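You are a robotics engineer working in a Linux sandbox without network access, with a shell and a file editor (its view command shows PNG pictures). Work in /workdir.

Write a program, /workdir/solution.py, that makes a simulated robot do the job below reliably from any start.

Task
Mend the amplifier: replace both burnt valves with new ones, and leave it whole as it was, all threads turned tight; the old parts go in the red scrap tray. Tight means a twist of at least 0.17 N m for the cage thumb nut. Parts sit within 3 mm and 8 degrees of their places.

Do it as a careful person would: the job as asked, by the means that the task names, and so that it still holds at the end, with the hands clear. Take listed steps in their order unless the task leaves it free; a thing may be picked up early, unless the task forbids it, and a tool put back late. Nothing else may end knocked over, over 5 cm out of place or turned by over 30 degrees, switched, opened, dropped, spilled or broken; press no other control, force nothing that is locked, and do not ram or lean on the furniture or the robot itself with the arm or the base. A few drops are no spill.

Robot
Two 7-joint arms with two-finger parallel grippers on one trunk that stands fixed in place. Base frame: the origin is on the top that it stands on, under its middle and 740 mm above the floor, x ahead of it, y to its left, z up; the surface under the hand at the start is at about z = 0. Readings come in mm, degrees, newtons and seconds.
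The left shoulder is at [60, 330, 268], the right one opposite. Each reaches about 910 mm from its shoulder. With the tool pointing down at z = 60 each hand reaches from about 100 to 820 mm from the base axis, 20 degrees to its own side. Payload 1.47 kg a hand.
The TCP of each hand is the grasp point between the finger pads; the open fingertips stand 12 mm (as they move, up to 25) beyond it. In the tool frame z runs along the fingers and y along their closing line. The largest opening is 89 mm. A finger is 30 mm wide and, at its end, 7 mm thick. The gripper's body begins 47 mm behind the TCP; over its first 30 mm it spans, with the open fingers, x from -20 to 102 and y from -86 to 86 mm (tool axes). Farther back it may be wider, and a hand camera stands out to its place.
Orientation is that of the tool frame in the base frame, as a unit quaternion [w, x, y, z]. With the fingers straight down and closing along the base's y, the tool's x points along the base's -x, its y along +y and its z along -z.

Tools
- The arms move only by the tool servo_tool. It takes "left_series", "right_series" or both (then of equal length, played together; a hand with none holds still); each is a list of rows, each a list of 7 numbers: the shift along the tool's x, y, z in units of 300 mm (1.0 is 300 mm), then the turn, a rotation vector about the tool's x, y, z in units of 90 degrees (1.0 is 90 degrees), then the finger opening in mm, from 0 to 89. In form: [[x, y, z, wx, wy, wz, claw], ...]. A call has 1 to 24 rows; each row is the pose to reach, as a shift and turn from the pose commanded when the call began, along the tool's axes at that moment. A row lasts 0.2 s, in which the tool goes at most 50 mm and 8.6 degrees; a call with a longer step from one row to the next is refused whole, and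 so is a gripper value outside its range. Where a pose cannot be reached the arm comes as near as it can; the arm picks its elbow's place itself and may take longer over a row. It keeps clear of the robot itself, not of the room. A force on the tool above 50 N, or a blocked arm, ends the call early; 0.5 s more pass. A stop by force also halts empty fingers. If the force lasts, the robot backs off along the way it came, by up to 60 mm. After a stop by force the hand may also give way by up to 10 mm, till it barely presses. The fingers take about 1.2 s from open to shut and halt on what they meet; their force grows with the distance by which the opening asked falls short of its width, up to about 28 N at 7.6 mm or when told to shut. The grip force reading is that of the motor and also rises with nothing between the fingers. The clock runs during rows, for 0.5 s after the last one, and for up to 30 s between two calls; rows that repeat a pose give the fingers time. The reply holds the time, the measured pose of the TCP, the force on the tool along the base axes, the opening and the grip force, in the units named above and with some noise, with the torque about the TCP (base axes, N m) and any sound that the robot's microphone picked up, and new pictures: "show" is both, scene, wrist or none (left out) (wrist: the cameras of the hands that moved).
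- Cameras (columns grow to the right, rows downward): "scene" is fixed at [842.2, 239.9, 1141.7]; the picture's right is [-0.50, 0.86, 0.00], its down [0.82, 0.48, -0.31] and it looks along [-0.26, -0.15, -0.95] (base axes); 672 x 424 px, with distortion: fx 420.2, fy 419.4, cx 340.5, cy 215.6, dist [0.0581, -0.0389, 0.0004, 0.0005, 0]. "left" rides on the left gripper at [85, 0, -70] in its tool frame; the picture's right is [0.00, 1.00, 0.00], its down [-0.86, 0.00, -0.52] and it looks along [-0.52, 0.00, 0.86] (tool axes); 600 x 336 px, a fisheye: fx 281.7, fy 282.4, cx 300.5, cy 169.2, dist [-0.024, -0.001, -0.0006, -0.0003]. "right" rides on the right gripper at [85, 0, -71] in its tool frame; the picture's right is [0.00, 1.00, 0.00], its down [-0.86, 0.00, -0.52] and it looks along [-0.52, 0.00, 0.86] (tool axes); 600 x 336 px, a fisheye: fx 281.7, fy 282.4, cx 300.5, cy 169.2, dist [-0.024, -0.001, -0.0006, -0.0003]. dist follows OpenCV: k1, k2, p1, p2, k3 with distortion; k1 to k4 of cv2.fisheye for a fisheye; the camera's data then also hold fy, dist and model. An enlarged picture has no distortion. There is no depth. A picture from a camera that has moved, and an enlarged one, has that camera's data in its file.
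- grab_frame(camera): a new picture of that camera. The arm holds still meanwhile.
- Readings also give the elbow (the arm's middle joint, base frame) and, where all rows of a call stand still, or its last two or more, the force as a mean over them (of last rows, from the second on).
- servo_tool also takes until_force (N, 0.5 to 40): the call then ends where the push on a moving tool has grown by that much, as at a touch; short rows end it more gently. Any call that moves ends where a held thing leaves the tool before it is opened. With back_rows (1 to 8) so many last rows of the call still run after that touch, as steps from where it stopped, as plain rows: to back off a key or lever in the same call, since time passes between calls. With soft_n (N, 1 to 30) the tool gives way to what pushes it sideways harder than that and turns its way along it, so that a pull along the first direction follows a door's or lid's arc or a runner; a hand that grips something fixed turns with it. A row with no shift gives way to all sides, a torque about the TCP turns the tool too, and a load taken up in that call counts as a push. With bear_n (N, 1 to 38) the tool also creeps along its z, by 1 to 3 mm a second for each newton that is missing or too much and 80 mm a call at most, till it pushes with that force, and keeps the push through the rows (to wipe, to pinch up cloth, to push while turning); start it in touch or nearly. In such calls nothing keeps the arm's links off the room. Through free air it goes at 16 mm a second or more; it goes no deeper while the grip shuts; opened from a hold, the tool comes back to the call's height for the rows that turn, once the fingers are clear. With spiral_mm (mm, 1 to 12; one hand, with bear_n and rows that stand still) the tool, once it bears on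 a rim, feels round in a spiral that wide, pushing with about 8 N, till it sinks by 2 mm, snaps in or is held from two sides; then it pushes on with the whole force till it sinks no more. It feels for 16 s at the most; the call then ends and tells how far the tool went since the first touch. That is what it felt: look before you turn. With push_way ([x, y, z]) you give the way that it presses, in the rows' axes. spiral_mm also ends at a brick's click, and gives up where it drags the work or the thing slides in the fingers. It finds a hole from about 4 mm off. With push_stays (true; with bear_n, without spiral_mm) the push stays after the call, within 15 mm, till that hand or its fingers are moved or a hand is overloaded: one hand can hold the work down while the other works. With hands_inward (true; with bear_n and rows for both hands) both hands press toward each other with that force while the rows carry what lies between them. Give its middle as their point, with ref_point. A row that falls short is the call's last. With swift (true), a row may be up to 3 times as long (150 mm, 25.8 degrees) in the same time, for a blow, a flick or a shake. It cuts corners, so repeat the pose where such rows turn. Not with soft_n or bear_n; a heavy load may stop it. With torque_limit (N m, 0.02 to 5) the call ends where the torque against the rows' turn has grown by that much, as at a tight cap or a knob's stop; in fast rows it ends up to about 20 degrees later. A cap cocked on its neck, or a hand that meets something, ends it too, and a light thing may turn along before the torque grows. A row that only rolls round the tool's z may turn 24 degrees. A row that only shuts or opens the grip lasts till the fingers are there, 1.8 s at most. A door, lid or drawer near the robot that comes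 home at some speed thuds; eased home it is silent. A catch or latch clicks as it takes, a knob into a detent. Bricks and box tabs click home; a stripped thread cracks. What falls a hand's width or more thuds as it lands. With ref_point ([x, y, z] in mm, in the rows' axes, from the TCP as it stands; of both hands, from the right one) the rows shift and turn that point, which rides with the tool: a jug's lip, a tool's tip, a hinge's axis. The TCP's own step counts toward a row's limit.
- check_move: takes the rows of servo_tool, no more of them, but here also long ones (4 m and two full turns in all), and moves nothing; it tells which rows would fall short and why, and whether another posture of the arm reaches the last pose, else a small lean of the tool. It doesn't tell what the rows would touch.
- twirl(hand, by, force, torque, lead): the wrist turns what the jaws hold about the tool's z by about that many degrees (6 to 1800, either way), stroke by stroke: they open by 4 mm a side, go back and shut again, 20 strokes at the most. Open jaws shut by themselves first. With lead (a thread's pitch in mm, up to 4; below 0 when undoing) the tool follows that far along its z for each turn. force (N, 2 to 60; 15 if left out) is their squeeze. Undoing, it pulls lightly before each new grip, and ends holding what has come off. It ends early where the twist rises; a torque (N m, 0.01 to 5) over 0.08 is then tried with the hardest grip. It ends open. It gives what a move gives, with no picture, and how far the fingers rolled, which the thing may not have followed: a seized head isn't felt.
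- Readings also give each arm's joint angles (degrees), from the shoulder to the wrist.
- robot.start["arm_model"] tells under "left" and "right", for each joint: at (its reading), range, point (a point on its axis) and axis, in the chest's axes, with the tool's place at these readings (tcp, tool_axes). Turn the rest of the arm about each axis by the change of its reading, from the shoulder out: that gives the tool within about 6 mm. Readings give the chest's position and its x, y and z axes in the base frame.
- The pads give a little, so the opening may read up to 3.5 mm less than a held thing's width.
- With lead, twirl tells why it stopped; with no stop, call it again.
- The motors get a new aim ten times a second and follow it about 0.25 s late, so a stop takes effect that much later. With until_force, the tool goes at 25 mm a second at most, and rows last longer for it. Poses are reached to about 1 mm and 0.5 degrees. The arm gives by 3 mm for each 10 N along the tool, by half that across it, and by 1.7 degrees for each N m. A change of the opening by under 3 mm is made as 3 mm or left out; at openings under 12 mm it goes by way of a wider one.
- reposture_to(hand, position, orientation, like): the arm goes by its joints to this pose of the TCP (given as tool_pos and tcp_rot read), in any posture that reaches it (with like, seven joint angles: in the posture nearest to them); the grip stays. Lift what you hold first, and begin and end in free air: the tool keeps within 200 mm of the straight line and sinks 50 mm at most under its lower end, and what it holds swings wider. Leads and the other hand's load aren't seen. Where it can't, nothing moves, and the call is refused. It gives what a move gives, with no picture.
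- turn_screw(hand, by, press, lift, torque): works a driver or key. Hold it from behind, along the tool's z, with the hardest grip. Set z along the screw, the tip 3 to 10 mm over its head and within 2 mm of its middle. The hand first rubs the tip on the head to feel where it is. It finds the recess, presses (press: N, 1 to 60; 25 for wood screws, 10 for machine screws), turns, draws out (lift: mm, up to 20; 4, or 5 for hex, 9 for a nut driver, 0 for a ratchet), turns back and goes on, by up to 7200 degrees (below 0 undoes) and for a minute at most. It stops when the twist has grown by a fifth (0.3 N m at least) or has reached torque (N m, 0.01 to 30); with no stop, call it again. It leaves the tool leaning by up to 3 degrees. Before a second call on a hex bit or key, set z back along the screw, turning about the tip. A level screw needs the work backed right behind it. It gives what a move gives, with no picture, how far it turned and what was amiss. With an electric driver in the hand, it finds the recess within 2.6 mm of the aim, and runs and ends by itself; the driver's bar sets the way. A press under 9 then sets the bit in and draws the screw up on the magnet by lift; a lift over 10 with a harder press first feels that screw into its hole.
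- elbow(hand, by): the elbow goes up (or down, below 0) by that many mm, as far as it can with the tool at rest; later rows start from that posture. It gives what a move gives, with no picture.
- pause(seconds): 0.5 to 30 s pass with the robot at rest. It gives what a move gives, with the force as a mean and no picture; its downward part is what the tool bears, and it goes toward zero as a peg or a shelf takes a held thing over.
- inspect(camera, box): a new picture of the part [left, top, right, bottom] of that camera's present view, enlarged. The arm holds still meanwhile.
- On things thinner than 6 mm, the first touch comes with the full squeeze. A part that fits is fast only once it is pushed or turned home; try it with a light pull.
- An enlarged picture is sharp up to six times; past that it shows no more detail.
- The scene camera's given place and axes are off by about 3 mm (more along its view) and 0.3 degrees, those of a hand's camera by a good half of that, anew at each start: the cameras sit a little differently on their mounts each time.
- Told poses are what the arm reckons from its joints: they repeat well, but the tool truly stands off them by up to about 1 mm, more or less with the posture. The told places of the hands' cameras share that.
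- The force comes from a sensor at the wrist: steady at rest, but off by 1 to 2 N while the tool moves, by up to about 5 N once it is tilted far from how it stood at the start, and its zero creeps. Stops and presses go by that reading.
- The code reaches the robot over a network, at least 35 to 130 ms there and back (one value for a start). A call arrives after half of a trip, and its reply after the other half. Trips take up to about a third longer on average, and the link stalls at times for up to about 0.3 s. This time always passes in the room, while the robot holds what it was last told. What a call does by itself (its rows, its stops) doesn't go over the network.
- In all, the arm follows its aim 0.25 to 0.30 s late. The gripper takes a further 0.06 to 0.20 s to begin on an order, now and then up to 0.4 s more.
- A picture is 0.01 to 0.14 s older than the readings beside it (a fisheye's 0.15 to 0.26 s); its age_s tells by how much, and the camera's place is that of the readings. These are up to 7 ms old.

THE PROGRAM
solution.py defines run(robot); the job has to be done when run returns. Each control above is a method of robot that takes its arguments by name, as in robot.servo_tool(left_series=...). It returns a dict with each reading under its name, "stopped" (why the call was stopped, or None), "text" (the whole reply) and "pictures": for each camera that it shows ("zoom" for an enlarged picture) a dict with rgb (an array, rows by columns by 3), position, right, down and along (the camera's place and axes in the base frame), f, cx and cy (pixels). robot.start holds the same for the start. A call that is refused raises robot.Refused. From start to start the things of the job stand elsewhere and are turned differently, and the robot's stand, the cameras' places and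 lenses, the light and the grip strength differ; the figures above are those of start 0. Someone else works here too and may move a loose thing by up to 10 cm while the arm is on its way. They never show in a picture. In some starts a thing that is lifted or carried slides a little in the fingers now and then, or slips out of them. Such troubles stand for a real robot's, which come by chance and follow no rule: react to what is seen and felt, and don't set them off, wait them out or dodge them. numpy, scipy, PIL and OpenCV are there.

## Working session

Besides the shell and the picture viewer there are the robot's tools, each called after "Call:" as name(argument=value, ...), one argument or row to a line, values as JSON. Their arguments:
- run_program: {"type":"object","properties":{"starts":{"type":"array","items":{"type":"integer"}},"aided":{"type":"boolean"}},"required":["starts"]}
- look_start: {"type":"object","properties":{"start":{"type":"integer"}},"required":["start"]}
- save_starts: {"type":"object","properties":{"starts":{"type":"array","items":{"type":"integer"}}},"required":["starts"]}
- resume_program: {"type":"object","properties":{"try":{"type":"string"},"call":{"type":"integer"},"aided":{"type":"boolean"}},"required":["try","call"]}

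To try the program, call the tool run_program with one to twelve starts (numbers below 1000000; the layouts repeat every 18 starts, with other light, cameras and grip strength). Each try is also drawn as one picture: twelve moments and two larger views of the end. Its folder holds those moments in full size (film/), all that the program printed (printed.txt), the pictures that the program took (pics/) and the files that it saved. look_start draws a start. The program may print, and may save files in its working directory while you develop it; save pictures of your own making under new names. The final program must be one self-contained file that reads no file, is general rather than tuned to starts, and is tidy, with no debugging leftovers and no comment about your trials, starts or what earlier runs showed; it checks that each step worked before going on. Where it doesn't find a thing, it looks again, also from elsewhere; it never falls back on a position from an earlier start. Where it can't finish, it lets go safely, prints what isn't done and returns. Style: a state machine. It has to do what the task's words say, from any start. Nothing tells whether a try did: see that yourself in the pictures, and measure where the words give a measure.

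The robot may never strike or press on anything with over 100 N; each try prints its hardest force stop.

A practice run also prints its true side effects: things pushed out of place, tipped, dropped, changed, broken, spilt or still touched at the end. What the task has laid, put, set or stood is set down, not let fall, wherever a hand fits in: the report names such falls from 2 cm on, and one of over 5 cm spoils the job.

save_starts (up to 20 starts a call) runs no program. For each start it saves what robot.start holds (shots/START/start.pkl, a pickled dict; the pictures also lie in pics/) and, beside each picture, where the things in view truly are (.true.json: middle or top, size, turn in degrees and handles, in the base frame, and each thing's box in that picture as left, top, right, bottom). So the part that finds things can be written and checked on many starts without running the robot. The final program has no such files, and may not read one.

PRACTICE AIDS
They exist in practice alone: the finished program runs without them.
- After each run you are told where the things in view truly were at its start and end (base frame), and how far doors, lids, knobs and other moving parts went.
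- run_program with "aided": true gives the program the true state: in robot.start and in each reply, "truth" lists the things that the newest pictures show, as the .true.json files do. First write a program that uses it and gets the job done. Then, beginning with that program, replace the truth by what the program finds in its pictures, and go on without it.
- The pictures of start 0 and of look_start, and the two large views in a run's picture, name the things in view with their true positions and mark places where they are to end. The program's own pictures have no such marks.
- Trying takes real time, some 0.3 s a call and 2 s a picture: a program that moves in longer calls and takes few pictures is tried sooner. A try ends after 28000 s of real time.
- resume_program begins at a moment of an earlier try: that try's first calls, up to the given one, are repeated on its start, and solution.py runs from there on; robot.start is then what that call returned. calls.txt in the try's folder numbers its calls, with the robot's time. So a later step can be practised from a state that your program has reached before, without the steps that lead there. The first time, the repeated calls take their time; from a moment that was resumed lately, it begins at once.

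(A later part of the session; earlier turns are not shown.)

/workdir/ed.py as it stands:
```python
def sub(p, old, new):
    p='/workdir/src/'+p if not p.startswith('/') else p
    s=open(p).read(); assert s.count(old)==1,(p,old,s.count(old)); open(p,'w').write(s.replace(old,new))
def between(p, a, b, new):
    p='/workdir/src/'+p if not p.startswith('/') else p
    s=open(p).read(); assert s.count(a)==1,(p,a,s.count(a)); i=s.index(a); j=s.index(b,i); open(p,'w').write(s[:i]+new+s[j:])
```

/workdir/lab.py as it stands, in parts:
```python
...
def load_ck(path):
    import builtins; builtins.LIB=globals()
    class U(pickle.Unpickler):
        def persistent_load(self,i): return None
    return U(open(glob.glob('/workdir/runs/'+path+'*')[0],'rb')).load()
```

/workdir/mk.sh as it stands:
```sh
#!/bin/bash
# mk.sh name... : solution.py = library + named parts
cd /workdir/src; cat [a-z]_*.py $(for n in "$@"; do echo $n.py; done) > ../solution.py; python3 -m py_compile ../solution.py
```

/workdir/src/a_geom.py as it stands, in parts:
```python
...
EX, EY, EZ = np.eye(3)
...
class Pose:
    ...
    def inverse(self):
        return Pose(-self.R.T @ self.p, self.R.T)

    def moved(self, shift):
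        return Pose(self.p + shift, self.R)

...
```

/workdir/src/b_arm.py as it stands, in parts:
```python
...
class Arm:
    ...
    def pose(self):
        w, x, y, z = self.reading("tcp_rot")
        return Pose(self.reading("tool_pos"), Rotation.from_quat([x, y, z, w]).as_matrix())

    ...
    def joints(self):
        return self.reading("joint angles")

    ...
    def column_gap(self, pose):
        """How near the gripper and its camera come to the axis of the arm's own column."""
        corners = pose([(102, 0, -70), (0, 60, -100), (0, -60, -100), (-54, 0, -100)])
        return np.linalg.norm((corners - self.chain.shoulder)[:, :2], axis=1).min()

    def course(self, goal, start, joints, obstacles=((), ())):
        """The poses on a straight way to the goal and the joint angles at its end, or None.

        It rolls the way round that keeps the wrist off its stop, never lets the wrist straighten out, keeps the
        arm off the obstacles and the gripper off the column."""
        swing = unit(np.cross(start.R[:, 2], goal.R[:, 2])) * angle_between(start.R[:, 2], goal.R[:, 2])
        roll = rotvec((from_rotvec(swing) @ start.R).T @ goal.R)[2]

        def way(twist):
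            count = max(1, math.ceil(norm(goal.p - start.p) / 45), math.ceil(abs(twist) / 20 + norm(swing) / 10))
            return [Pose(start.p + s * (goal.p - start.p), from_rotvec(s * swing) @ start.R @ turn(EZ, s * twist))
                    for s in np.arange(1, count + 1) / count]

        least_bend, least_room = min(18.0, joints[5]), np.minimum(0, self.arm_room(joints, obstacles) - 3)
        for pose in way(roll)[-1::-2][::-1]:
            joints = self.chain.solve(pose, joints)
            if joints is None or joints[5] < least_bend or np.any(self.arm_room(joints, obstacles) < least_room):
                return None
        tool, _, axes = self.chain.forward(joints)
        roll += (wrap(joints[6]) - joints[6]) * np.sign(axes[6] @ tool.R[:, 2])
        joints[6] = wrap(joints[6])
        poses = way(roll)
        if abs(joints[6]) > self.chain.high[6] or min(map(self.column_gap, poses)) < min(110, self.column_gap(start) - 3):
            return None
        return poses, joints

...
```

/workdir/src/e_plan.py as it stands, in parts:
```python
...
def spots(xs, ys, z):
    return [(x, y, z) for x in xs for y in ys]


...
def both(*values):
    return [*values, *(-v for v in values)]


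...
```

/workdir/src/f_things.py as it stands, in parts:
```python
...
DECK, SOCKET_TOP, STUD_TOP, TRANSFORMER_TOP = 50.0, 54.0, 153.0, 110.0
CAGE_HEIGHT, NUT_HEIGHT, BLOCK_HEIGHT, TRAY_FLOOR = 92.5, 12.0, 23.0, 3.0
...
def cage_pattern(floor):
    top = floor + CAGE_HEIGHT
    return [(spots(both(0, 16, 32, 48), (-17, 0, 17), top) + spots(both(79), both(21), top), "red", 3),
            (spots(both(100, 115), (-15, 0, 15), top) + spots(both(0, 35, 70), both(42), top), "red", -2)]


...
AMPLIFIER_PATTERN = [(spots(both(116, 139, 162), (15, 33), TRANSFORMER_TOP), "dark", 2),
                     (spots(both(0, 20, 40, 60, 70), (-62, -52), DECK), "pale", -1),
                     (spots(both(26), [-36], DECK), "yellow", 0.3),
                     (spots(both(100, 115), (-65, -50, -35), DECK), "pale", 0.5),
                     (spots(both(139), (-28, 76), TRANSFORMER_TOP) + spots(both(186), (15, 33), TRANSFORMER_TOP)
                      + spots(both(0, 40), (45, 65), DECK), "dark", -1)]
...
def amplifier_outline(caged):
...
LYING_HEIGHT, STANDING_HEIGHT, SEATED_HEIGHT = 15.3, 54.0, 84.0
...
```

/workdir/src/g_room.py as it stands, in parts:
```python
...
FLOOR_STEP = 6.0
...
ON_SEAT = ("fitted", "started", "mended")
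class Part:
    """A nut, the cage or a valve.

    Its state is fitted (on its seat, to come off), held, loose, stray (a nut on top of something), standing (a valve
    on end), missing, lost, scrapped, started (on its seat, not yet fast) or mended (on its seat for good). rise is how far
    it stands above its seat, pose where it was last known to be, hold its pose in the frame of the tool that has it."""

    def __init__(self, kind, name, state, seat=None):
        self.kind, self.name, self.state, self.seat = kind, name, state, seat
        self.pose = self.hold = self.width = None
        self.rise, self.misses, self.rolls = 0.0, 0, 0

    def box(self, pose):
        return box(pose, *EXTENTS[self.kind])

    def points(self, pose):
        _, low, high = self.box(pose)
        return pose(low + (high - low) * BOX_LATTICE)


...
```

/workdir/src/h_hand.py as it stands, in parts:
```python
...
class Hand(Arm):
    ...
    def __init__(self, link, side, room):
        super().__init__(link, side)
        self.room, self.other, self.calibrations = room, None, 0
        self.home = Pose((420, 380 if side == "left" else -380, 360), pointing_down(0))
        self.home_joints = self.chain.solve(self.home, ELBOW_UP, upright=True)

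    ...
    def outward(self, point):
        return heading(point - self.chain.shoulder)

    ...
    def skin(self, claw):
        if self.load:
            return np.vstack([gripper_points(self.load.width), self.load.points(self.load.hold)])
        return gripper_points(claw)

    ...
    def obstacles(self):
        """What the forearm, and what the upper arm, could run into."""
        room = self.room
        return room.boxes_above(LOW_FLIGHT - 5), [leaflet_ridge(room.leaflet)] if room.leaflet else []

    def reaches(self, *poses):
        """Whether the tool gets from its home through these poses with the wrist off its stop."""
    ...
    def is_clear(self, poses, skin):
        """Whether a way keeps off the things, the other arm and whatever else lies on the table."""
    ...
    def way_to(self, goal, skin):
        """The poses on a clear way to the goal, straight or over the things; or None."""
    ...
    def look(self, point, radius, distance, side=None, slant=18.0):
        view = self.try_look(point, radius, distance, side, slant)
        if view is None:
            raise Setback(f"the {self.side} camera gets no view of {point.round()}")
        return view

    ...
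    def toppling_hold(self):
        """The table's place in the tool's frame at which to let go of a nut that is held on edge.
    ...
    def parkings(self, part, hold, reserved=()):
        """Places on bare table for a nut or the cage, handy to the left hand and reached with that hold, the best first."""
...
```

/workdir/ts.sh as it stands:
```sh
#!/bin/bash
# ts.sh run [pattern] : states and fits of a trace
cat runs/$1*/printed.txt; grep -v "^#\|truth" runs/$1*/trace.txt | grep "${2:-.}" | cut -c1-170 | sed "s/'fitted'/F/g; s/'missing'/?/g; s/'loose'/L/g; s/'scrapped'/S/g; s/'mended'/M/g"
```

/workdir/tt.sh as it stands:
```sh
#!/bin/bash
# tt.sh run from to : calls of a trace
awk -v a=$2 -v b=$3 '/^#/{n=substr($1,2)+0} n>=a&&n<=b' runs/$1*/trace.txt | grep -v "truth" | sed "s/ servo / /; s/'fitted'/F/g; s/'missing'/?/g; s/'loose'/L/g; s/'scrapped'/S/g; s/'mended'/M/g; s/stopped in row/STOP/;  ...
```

```bash
cd /workdir; ./ts.sh 031_start118 "==\|!!\|see_loose\|sight\|fit_loose" | head -70; grep -c repos runs/031_start118/trace.txt; grep leant runs/031_start118/trace.txt
```

```text
park: there is no room on the table for the thumb nut
The amplifier is mended.
== search_near (call 399) real 1271s [?, L, M, S, S, M, M]
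     fit fit_loose_nut nut_outline sup 0.83 seen 0.86 moved [-0.7, -0.7, -1.5] 1.6deg -> [408.5,102.8,10.3] yaw 48.0 z[0.69,0.724,-0.002]
     fit fit_loose_nut nut_outline sup 0.46 seen 0.81 moved [0.6, 5.0, 0.0] 0.0deg -> [413.8,111.4,0.0] yaw -0.0 z[0.0,-0.0,1.0]
== measure (call 408) real 1299s [L, L, M, S, S, M, M]
== fetch_part (call 416) real 1320s [L, L, M, S, S, M, M]
== lift_part (call 416) real 1322s [L, L, M, S, S, M, M]
     fit sight nut_outline sup 0.75 seen 1.00 moved [-0.7, 1.0, 0.0] 0.4deg -> [407.8,103.7,11.8] yaw 25.6 z[0.695,0.719,-0.0]
== park (call 424) real 1352s ['held', L, M, S, S, M, M]
!! SETBACK park
== recover (call 425) real 1383s ['held', L, M, S, S, M, M]
== survey (call 427) real 1389s ['held', L, M, S, S, M, M]
== park (call 437) real 1442s ['held', L, M, S, S, M, M]
== search_seats (call 442) real 1485s [?, L, M, S, S, M, M]
== search_near (call 442) real 1485s [?, L, M, S, S, M, M]
     fit fit_loose_nut nut_outline sup 0.83 seen 1.00 moved [-0.5, 0.9, -0.3] 1.7deg -> [332.6,-152.9,11.5] yaw -149.5 z[0.862,0.507,0.011]
     fit fit_loose_nut nut_outline sup 0.41 seen 1.00 moved [-0.2, 0.8, 0.0] 0.0deg -> [342.4,-151.3,0.0] yaw 0.0 z[0.0,-0.0,1.0]
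== measure (call 455) real 1528s [L, L, M, S, S, M, M]
== fetch_part (call 463) real 1546s [L, L, M, S, S, M, M]
== lift_part (call 463) real 1547s [L, L, M, S, S, M, M]
     fit sight nut_outline sup 0.76 seen 1.00 moved [-0.4, 0.2, -0.0] 0.4deg -> [332.2,-152.7,11.8] yaw 156.6 z[0.866,0.501,0.0]
== park (call 469) real 1563s ['held', L, M, S, S, M, M]
== search_seats (call 473) real 1585s [?, L, M, S, S, M, M]
== search_near (call 473) real 1585s [?, L, M, S, S, M, M]
     fit fit_loose_nut nut_outline sup 0.50 seen 1.00 moved [-0.5, 0.6, -1.6] 1.9deg -> [385.8,146.1,10.2] yaw -82.6 z[-0.098,0.995,0.033]
     fit fit_loose_nut nut_outline sup 0.88 seen 1.00 moved [-1.2, 1.5, -0.0] 0.0deg -> [384.5,156.0,-0.0] yaw -0.0 z[-0.0,-0.0,1.0]
== fetch_part (call 481) real 1606s [L, L, M, S, S, M, M]
== lift_part (call 481) real 1609s [L, L, M, S, S, M, M]
     fit sight nut_outline sup 0.89 seen 1.00 moved [0.2, 0.1, -0.0] 0.0deg -> [384.7,156.1,-0.0] yaw -0.0 z[-0.0,0.0,1.0]
== fit_nut (call 487) real 1629s ['held', L, M, S, S, M, M]
== take_nut_edge (call 494) real 1655s ['held', L, M, S, S, M, M]
== turn_nut_over (call 500) real 1671s ['held', L, M, S, S, M, M]
== take_nut_back (call 511) real 1705s ['held', L, M, S, S, M, M]
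     fit sight nut_outline sup 0.65 seen 0.88 moved [-0.3, 0.9, -0.6] 0.0deg -> [500.2,-58.5,279.4] yaw -90.2 z[0.574,0.581,0.577]
== fit_nut (call 520) real 1729s ['held', L, M, S, S, M, M]
== tighten_nut (call 529) real 1750s ['started', L, M, S, S, M, M]
     fit sight nut_outline sup 0.87 seen 1.00 moved [-0.5, 0.2, 0.0] 0.0deg -> [520.7,143.1,147.1] yaw 68.6 z[-0.0,-0.0,1.0]
== screw_down (call 535) real 1762s ['started', L, M, S, S, M, M]
== check_seat (call 558) real 1898s [M, L, M, S, S, M, M]
     fit sight nut_outline sup 0.78 seen 1.00 moved [-0.1, 0.2, -1.5] 0.0deg -> [521.2,143.1,141.0] yaw 68.6 z[0.0,0.0,1.0]
== fetch_part (call 559) real 1899s [M, L, M, S, S, M, M]
== lift_part (call 559) real 1901s [M, L, M, S, S, M, M]
     fit sight nut_outline sup 0.90 seen 1.00 moved [-1.0, 0.2, 0.0] 0.0deg -> [396.6,245.8,0.0] yaw 30.0 z[-0.0,0.0,1.0]
== fit_nut (call 566) real 1919s [M, 'held', M, S, S, M, M]
== screw_down (call 575) real 1963s [M, 'started', M, S, S, M, M]
== check_seat (call 597) real 2106s [M, M, M, S, S, M, M]
     fit sight nut_outline sup 0.89 seen 1.00 moved [1.9, 0.7, 2.9] 0.0deg -> [473.5,17.1,145.4] yaw 68.6 z[0.0,0.0,1.0]
== finish (call 598) real 2107s [M, M, M, S, S, M, M]
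== report (call 600) real 2112s [M, M, M, S, S, M, M]
5
```

View /workdir/runs/031_start118/film.png

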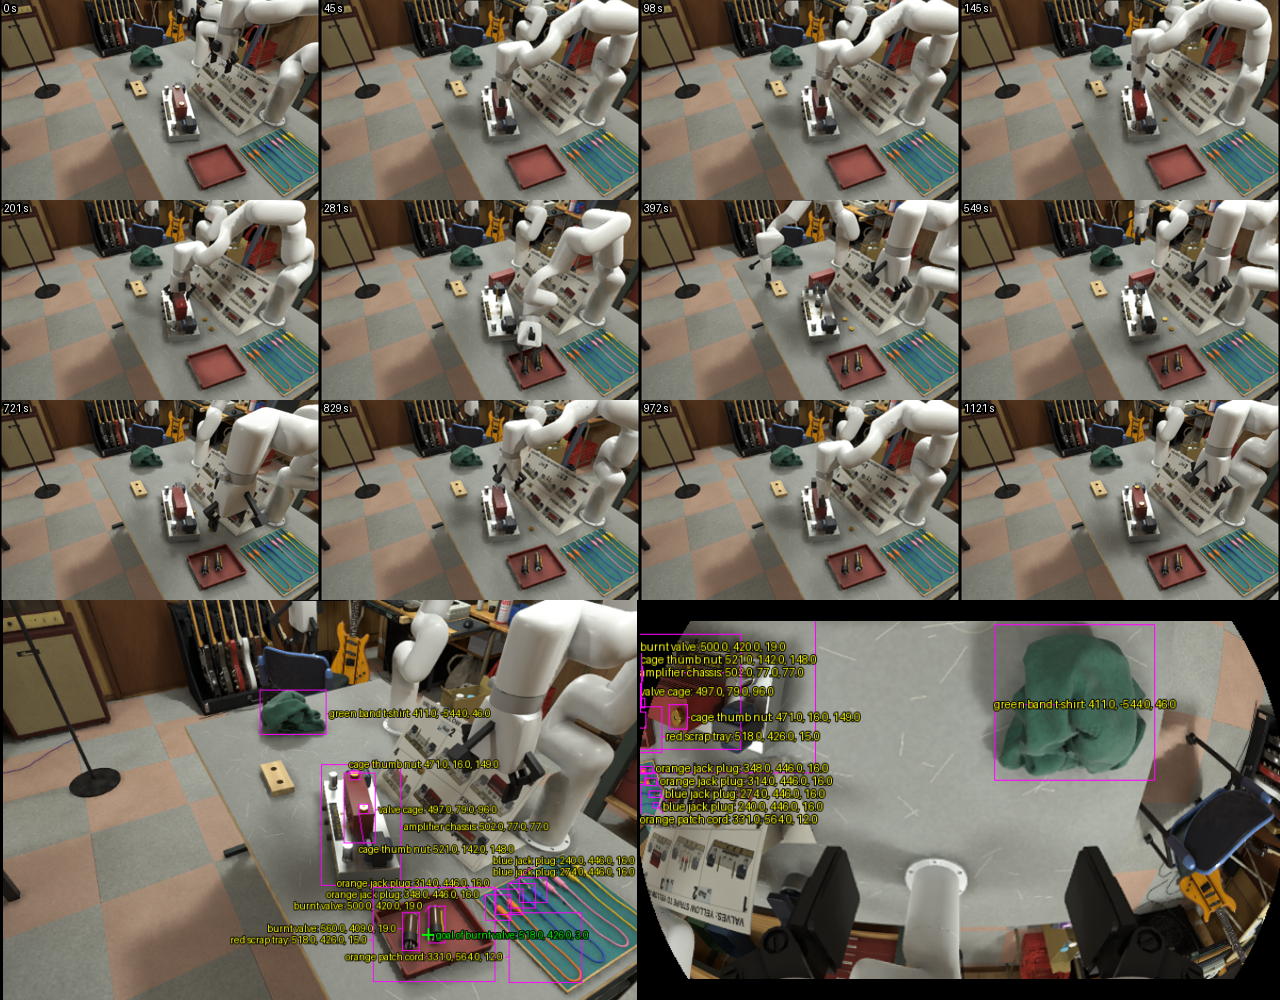

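```bash
cd /workdir; ./tt.sh 031_start118 400 402 220 | grep "^#"; ./tt.sh 031_start118 416 442 220 | grep "^#"; grep -B1 "repos" runs/031_start118/trace.txt | cut -c1-250; cat > t45.py <<'E'
from lab import *
job,st=load_ck('031_start118/ck_424')
h=job.left; nut=job.part; print(h.joints, nut.width, h.aim.p, h.aim.yaw)
hold=h.toppling_hold(); t=time.time()
for p in itertools.islice(h.parkings(nut,hold),6):
    tool=(p*hold.inverse()).moved(EZ*30); print(p.p,p.yaw,tool.p.round(),round(tool.yaw), h.way_to(tool,h.skin(h.claw)) is not None)
    for height in (0,150,200,250,300,370):
        raised = [pose.moved(EZ * (height - pose.p[2])) for pose in (h.aim, tool) if pose.p[2] < height - 10]
        poses,j=[h.aim],h.joints; r=[]
        for s in raised+[tool]:
            c=h.course(s,poses[-1],j,h.obstacles()); r.append(None if c is None else c[1].round().astype(int).tolist())
            if c is None: break
            poses,j=poses+c[0],c[1]
        print('   ',height,r, c and h.is_clear(poses,h.skin(h.claw)))
    break
E
export OMP_NUM_THREADS=1; python3 t45.py
```

```text
#400 t=723.9 (4r) l[10] [459.4,181.4,314.9] F[-0.1,-0.6,-0.1] T[0.09,-0.02,-0.02] op 88.9/0.1 j[137,19,-126,64]
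#401 t=727.4 (5r) repos l[0] [460.0,181.5,314.7] F[-0.1,-0.6,-0.3] T[0.08,-0.03,-0.02] op 88.9/0.0 j[19,-10,1,77]
#402 t=727.4 (1r) inspe left
#416 t=747.0 (1r) inspe left
#417 t=752.8 (8r) l[10] [420.0,379.9,360.7] F[-0.2,-0.6,-0.3] T[0.08,-0.05,-0.01] op 33.8/0.1 j[7,-22,-12,-3]
#418 t=757.1 (6r) l[17] [403.3,112.2,77.5] F[-0.2,-0.6,-0.2] T[0.08,-0.06,-0.01] op 33.8/0.1 j[21,3,12,-175]
#419 t=757.1 (1r) inspe left
#420 t=758.1 (2r) l[1] [402.0,112.8,77.4] F[-0.3,-0.4,-0.3] T[0.06,-0.06,-0.01] op 33.8/0.0 j[21,3,12,-176]
#421 t=760.8 (4r) l[10] [401.2,112.9,27.5] F[-0.3,-0.7,-0.2] T[0.09,-0.06,-0.02] op 33.8/0.1 j[21,11,11,-173] until_force=5
#422 t=761.6 (1r) l[1] [402.4,112.6,27.3] F[-0.3,-0.8,-0.2] T[0.11,-0.06,-0.01] op 33.8/0.0 j[21,11,11,-173]
#423 t=763.2 (4r) l[1] [402.4,112.6,27.2] F[-0.4,-0.8,-0.2] T[0.1,-0.06,-0.02] op 12.2/28.1 j[21,11,11,-173]
#424 t=764.5 (4r) l[3] [402.3,112.5,67.0] F[-0.3,-0.3,-0.8] T[0.04,-0.07,-0.01] op 12.2/27.8 j[20,5,12,-175]
#425 t=772.7 (26r) l[13] [418.7,377.9,361.6] F[-0.2,-0.9,-0.6] T[0.13,-0.05,-0.01] op 12.2/27.8 j[-18,-22,8,-10]
#426 t=773.7 (3r) l[2] [418.7,377.7,361.4] F[-0.2,-1.0,-0.8] T[0.13,-0.05,-0.01] op 12.2/27.8 j[-18,-22,8,-11]
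#427 t=774.8 (4r) r[2] [419.6,-379.5,360.7] F[0.4,0.1,0.4] T[-0.01,0.06,0.01] op 88.9/0.1 j[-36,-24,22,-16]
#428 t=776.9 (7r) r[7] [578.9,-303.6,386.8] F[0.4,0.0,-0.1] T[0.01,0.06,0.01] op 88.9/0.0 j[-32,13,42,99]
#429 t=776.9 (2r) inspe right
#430 t=779.0 (8r) r[7] [419.5,-379.2,361.1] F[0.1,0.1,0.0] T[0.0,0.0,0.0] op 88.9/0.1 j[-38,-24,23,-17]
#431 t=780.5 (5r) repos r[0] [419.9,-380.0,359.9] F[0.2,0.3,0.0] T[-0.04,0.02,0.0] op 88.9/0.1 j[-8,-22,0,-8]
#432 t=782.8 (9r) l[8] [558.9,160.4,386.0] F[0.0,-0.5,-0.7] T[0.07,-0.02,-0.02] op 12.2/27.9 j[-8,14,33,114]
#433 t=782.8 (2r) inspe left
#434 t=785.6 (12r) l[10] [598.2,480.8,388.3] F[-0.1,-0.5,-0.6] T[0.06,-0.03,-0.02] op 12.2/27.8 j[-30,21,21,79]
#435 t=786.6 (3r) l[2] [600.0,483.0,386.4] F[0.1,-0.6,-0.7] T[0.08,0.0,-0.02] op 12.2/28.1 j[-31,22,21,78]
#436 t=786.6 (1r) inspe left
#437 t=786.6 (1r) grab_ scene
#438 t=795.0 (28r) l[24] [343.8,-159.9,60.8] F[-0.4,-0.6,-0.6] T[0.08,-0.07,-0.02] op 12.2/27.8 j[21,40,46,23]
#439 t=796.1 (3r) l[2] [343.7,-159.8,61.2] F[-0.3,-0.6,-0.6] T[0.09,-0.07,-0.02] op 12.2/27.7 j[21,40,46,23]
#440 t=797.8 (5r) l[5] [342.7,-159.4,30.5] F[0.0,-0.3,-0.5] T[0.04,-0.02,-0.01] op 12.2/27.6 j[22,43,43,24]
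#441 t=799.0 (2r) l[1] [342.8,-159.4,30.5] F[-0.1,-0.3,-0.2] T[0.03,-0.03,-0.02] op 25.5/0.1 j[22,43,43,24]
#442 t=801.5 (3r) l[5] [342.9,-158.9,76.0] F[-0.3,-0.9,-0.3] T[0.12,-0.06,-0.02] op 25.5/0.0 j[20,38,46,22] until_force=6
#400 t=723.9 (4r) servo l[10] [459.4,181.4,314.9] F[-0.1,-0.6,-0.1] T[0.09,-0.02,-0.02] op 88.9/0.1 j[137,19,-126,64]
#401 t=727.4 (5r) repos l[0] [460.0,181.5,314.7] F[-0.1,-0.6,-0.3] T[0.08,-0.03,-0.02] op 88.9/0.0 j[19,-10,1,77]
--
#430 t=779.0 (8r) servo r[7] [419.5,-379.2,361.1] F[0.1,0.1,0.0] T[0.0,0.0,0.0] op 88.9/0.1 j[-38,-24,23,-17]
#431 t=780.5 (5r) repos r[0] [419.9,-380.0,359.9] F[0.2,0.3,0.0] T[-0.04,0.02,0.0] op 88.9/0.1 j[-8,-22,0,-8]
--
#446 t=811.3 (5r) servo r[11] [358.8,-168.2,314.6] F[0.2,0.0,0.1] T[0.01,0.03,0.0] op 88.9/0.1 j[-9,-32,28,61]
#447 t=812.9 (2r) repos r[0] [359.2,-168.1,314.3] F[0.6,-0.1,0.4] T[0.02,0.07,0.0] op 88.9/0.0 j[27,-27,1,75]
--
#449 t=815.2 (4r) servo r[7] [419.8,-380.4,360.3] F[0.1,0.1,0.1] T[0.0,0.0,0.0] op 88.9/0.0 j[28,-26,-28,4]
#450 t=816.8 (2r) repos r[0] [420.1,-380.2,359.9] F[-0.2,0.3,0.2] T[-0.03,-0.03,0.01] op 88.9/0.1 j[-8,-22,0,-8]
#451 t=820.4 (6r) servo l[15] [325.1,-138.8,169.7] F[-0.4,-0.5,-0.2] T[0.07,-0.08,-0.01] op 88.9/0.2 j[9,28,60,39]
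#452 t=822.5 (3r) repos l[0] [325.9,-137.8,169.8] F[-0.2,-0.5,-0.3] T[0.06,-0.04,-0.02] op 88.9/0.1 j[60,16,1,21]
[  20.3    4.6   12.   141.8   -2.    33.9 -175. ] 12.2 [403.07795159 113.82379913  67.49983994] 150.9251169745505
[386. 162.   0.] -120.00000000000001 [381. 153.  60.] -120 False
    0 [[22, -1, 7, 150, 1, 31, -92]] False
    150 [None] None
    200 [None] None
    250 [None] None
    300 [None] None
    370 [None] None
```

```bash
cd /workdir; cp -r src old/src_ctx9; ./mk.sh; awk 'length>120{print FILENAME":"FNR": "length}' src/[a-z]_*.py; python3 -m pyflakes solution.py 2>&1 | head; python3 - <<'E'
import re,collections
s=open('/workdir/solution.py').read()
names=re.findall(r'^\s*def (\w+)',s,re.M)+[n for l in re.findall(r'^([A-Z_, ]+) =',s,re.M) for n in l.split(', ')]
print([n for n in names if len(re.findall(r'\b'+n+r'\b',s))<2])
E
wc solution.py
```

```text
src/b_arm.py:180: 124
src/b_arm.py:212: 122
src/d_fit.py:59: 122
src/d_fit.py:72: 121
src/d_fit.py:101: 121
src/d_fit.py:131: 123
src/f_things.py:30: 121
src/g_room.py:17: 123
src/g_room.py:56: 121
src/g_room.py:84: 122
src/g_room.py:121: 122
src/h_hand.py:268: 124
src/h_hand.py:434: 124
src/h_hand.py:529: 122
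src/i_job.py:201: 121
python3.13: No module named pyflakes
['__mul__', '__call__', 'DOWN', '            R', '            J', '                J', '            R', 'LYING_HEIGHT', '    R']
  2524  14991 124435 solution.py
```

```bash
cd /workdir; awk 'length>120{print FILENAME":"FNR": "$0}' src/[a-z]_*.py; grep -n "DOWN\b\|LYING_HEIGHT" *.py src/*.py | grep -v "^solution" | cut -c1-120 | head
```

```text
src/b_arm.py:180:         """How much room the forearm has to spare from the first of two lists of boxes, and the upper arm from the other."""
src/b_arm.py:212:         if abs(joints[6]) > self.chain.high[6] or min(map(self.column_gap, poses)) < min(110, self.column_gap(start) - 3):
src/d_fit.py:59:     """An outline's points in sight: their places, pixels, outward ways in the picture and shades; and how many it has."""
src/d_fit.py:72:     """For 16 ways, and then for 8 of either shade: how strong an edge runs across it within that reach of each pixel."""
src/d_fit.py:101:     """Edge strength across each outline point, and how each moves with shifts along and turns about the frame's axes."""
src/d_fit.py:131:     slack is how far off the pose may be: shifts along and turns about its own axes or the frame's, 0 for what is known."""
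src/f_things.py:30: BLOCK_PATTERN = [(spots(both(0, 18, 50, 69), both(29), BLOCK_HEIGHT) + spots(both(0, 66), [0], BLOCK_HEIGHT), "wood", 1),
src/g_room.py:17:     on end), missing, lost, scrapped, started (on its seat, not yet fast) or mended (on its seat for good). rise is how far
src/g_room.py:56:         return [seat for seat in seats if not any(other.seat is seat and other.state in ON_SEAT for other in self.parts)]
src/g_room.py:84:         things = (("amplifier", AMPLIFIER_PATTERN + (cage_pattern(DECK) if caged else []), 360, amplifier_outline(caged)),
src/g_room.py:121:         return lambda points: ndimage.map_coordinates(room, np.moveaxis(points - corner, -1, 0)[:2] / FLOOR_STEP, order=1)
src/h_hand.py:268:         views = [self.look(point, radius, distance, side + swing, slant) for swing, slant in ((-90, 32), (90, 32), (90, 6))]
src/h_hand.py:434:         """Places on bare table for a nut or the cage, handy to the left hand and reached with that hold, the best first."""
src/h_hand.py:529:         """Lays the held valve on a floor, at the best suitable (cost, x, y, heading of its top) that the hand reaches."""
src/i_job.py:201:             views = [hand.look(fit.pose(EZ * 30), 130, 240, hand.outward(fit.pose.p) + swing, 22) for swing in (90, -90)]
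t6.py:13:        if abs(p.R[2,2])<0.15: p=Pose((*p.p[:2],LYING_HEIGHT),axes_from(unit(p.R[:,2]*(1,1,0))-0.035*EZ,EZ))
src/a_geom.py:19:DOWN = np.diag([-1.0, 1.0, -1.0])
src/base0.py:10:DOWN=np.diag([-1.,1,-1])
src/base0.py:11:def down(yaw=0,pitch=0): return rot([0,0,1],yaw)@DOWN@rot([0,1,0],pitch)
src/e3.py:6:    R.go(Pose([400, -380, 380], DOWN))
src/e3.py:8:    L.go(Pose([n[0], n[1], 380], DOWN))
src/f_things.py:157:LYING_HEIGHT, STANDING_HEIGHT, SEATED_HEIGHT = 15.3, 54.0, 84.0
```

```bash
cd /workdir; python3 - <<'E'
from ed import *
sub('a_geom.py','DOWN = np.diag([-1.0, 1.0, -1.0])\n','')
sub('f_things.py','LYING_HEIGHT, STANDING_HEIGHT, SEATED_HEIGHT = 15.3, 54.0, 84.0','STANDING_HEIGHT, SEATED_HEIGHT = 54.0, 84.0')
sub('b_arm.py','How much room the forearm has to spare from the first of two lists of boxes, and the upper arm from the other.','The room that the forearm has to spare from one list of boxes, and the upper arm from the other.')
sub('b_arm.py','''        poses = way(roll)
        if abs(joints[6]) > self.chain.high[6] or min(map(self.column_gap, poses)) < min(110, self.column_gap(start) - 3):''','''        poses, least_gap = way(roll), min(110, self.column_gap(start) - 3)
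        if abs(joints[6]) > self.chain.high[6] or min(map(self.column_gap, poses)) < least_gap:''')
sub('d_fit.py',"An outline's points in sight: their places, pixels, outward ways in the picture and shades; and how many it has.","The places, pixels, outward ways and shades of an outline's points in sight; and how many it has.")
sub('d_fit.py',"For 16 ways, and then for 8 of either shade: how strong an edge runs across it within that reach of each pixel.","For 16 ways, then for 8 of either shade: how strong an edge runs across it within reach of each pixel.")
sub('d_fit.py',"Edge strength across each outline point, and how each moves with shifts along and turns about the frame's axes.","Edge strength across each outline point, and how each moves with shifts and turns in the frame's axes.")
sub('d_fit.py',"slack is how far off the pose may be: shifts along and turns about its own axes or the frame's, 0 for what is known.","slack is how far off the pose may be: shifts and turns in its own axes or the frame's, 0 for what is known.")
sub('f_things.py','''BLOCK_PATTERN = [(spots(both(0, 18, 50, 69), both(29), BLOCK_HEIGHT) + spots(both(0, 66), [0], BLOCK_HEIGHT), "wood", 1),''','''BLOCK_PATTERN = [(spots(both(0, 18, 50, 69), both(29), BLOCK_HEIGHT) + spots(both(0, 66), [0], BLOCK_HEIGHT),
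                  "wood", 1),''')
between('g_room.py','    Its state is fitted','    def __init__(self, kind','''    Its state is fitted (on its seat, to come off), held, loose, stray (a nut on top of something), standing (a valve
    on end), missing, lost, scrapped, started (on its seat, not yet fast) or mended (on its seat for good). rise is how
    far it stands above its seat, pose where it was last known to be, hold its pose in the frame of the tool."""

''')
sub('g_room.py','''        return [seat for seat in seats if not any(other.seat is seat and other.state in ON_SEAT for other in self.parts)]''','''        taken = [other.seat for other in self.parts if other.state in ON_SEAT]
        return [seat for seat in seats if seat not in taken]''')
sub('g_room.py','''        things = (("amplifier", AMPLIFIER_PATTERN + (cage_pattern(DECK) if caged else []), 360, amplifier_outline(caged)),''','''        cage = cage_pattern(DECK) if caged else []
        things = (("amplifier", AMPLIFIER_PATTERN + cage, 360, amplifier_outline(caged)),''')
sub('g_room.py','''        return lambda points: ndimage.map_coordinates(room, np.moveaxis(points - corner, -1, 0)[:2] / FLOOR_STEP, order=1)''','''        return lambda at: ndimage.map_coordinates(room, np.moveaxis(at - corner, -1, 0)[:2] / FLOOR_STEP, order=1)''')
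sub('h_hand.py','''        views = [self.look(point, radius, distance, side + swing, slant) for swing, slant in ((-90, 32), (90, 32), (90, 6))]''','''        views = [self.look(point, radius, distance, side + swing, slant)
                 for swing, slant in ((-90, 32), (90, 32), (90, 6))]''')
sub('h_hand.py','Places on bare table for a nut or the cage, handy to the left hand and reached with that hold, the best first.','Bare places for a nut or the cage, handy to the left hand and reached with that hold, the best first.')
sub('h_hand.py','Lays the held valve on a floor, at the best suitable (cost, x, y, heading of its top) that the hand reaches.','Lays the held valve on a floor, at the best suitable (cost, x, y, heading of its top) within reach.')
sub('i_job.py','''            views = [hand.look(fit.pose(EZ * 30), 130, 240, hand.outward(fit.pose.p) + swing, 22) for swing in (90, -90)]''','''            side = hand.outward(fit.pose.p)
            views = [hand.look(fit.pose(EZ * 30), 130, 240, side + swing, 22) for swing in (90, -90)]''')
E
awk 'length>120{print FILENAME":"FNR": "$0}' src/[a-z]_*.py; export OMP_NUM_THREADS=1; ./mocks.sh | head -3; ./mk.sh dev e10
```

```text
ok: 36
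13 OK sim 548s calls 249+0 cpu 14s roll_away set_aside fetch_part[410, 42] fetch_part[422,
16 OK sim 582s calls 278+1 cpu 17s roll_away roll_away set_aside fetch_part[434, 18] fetch
```

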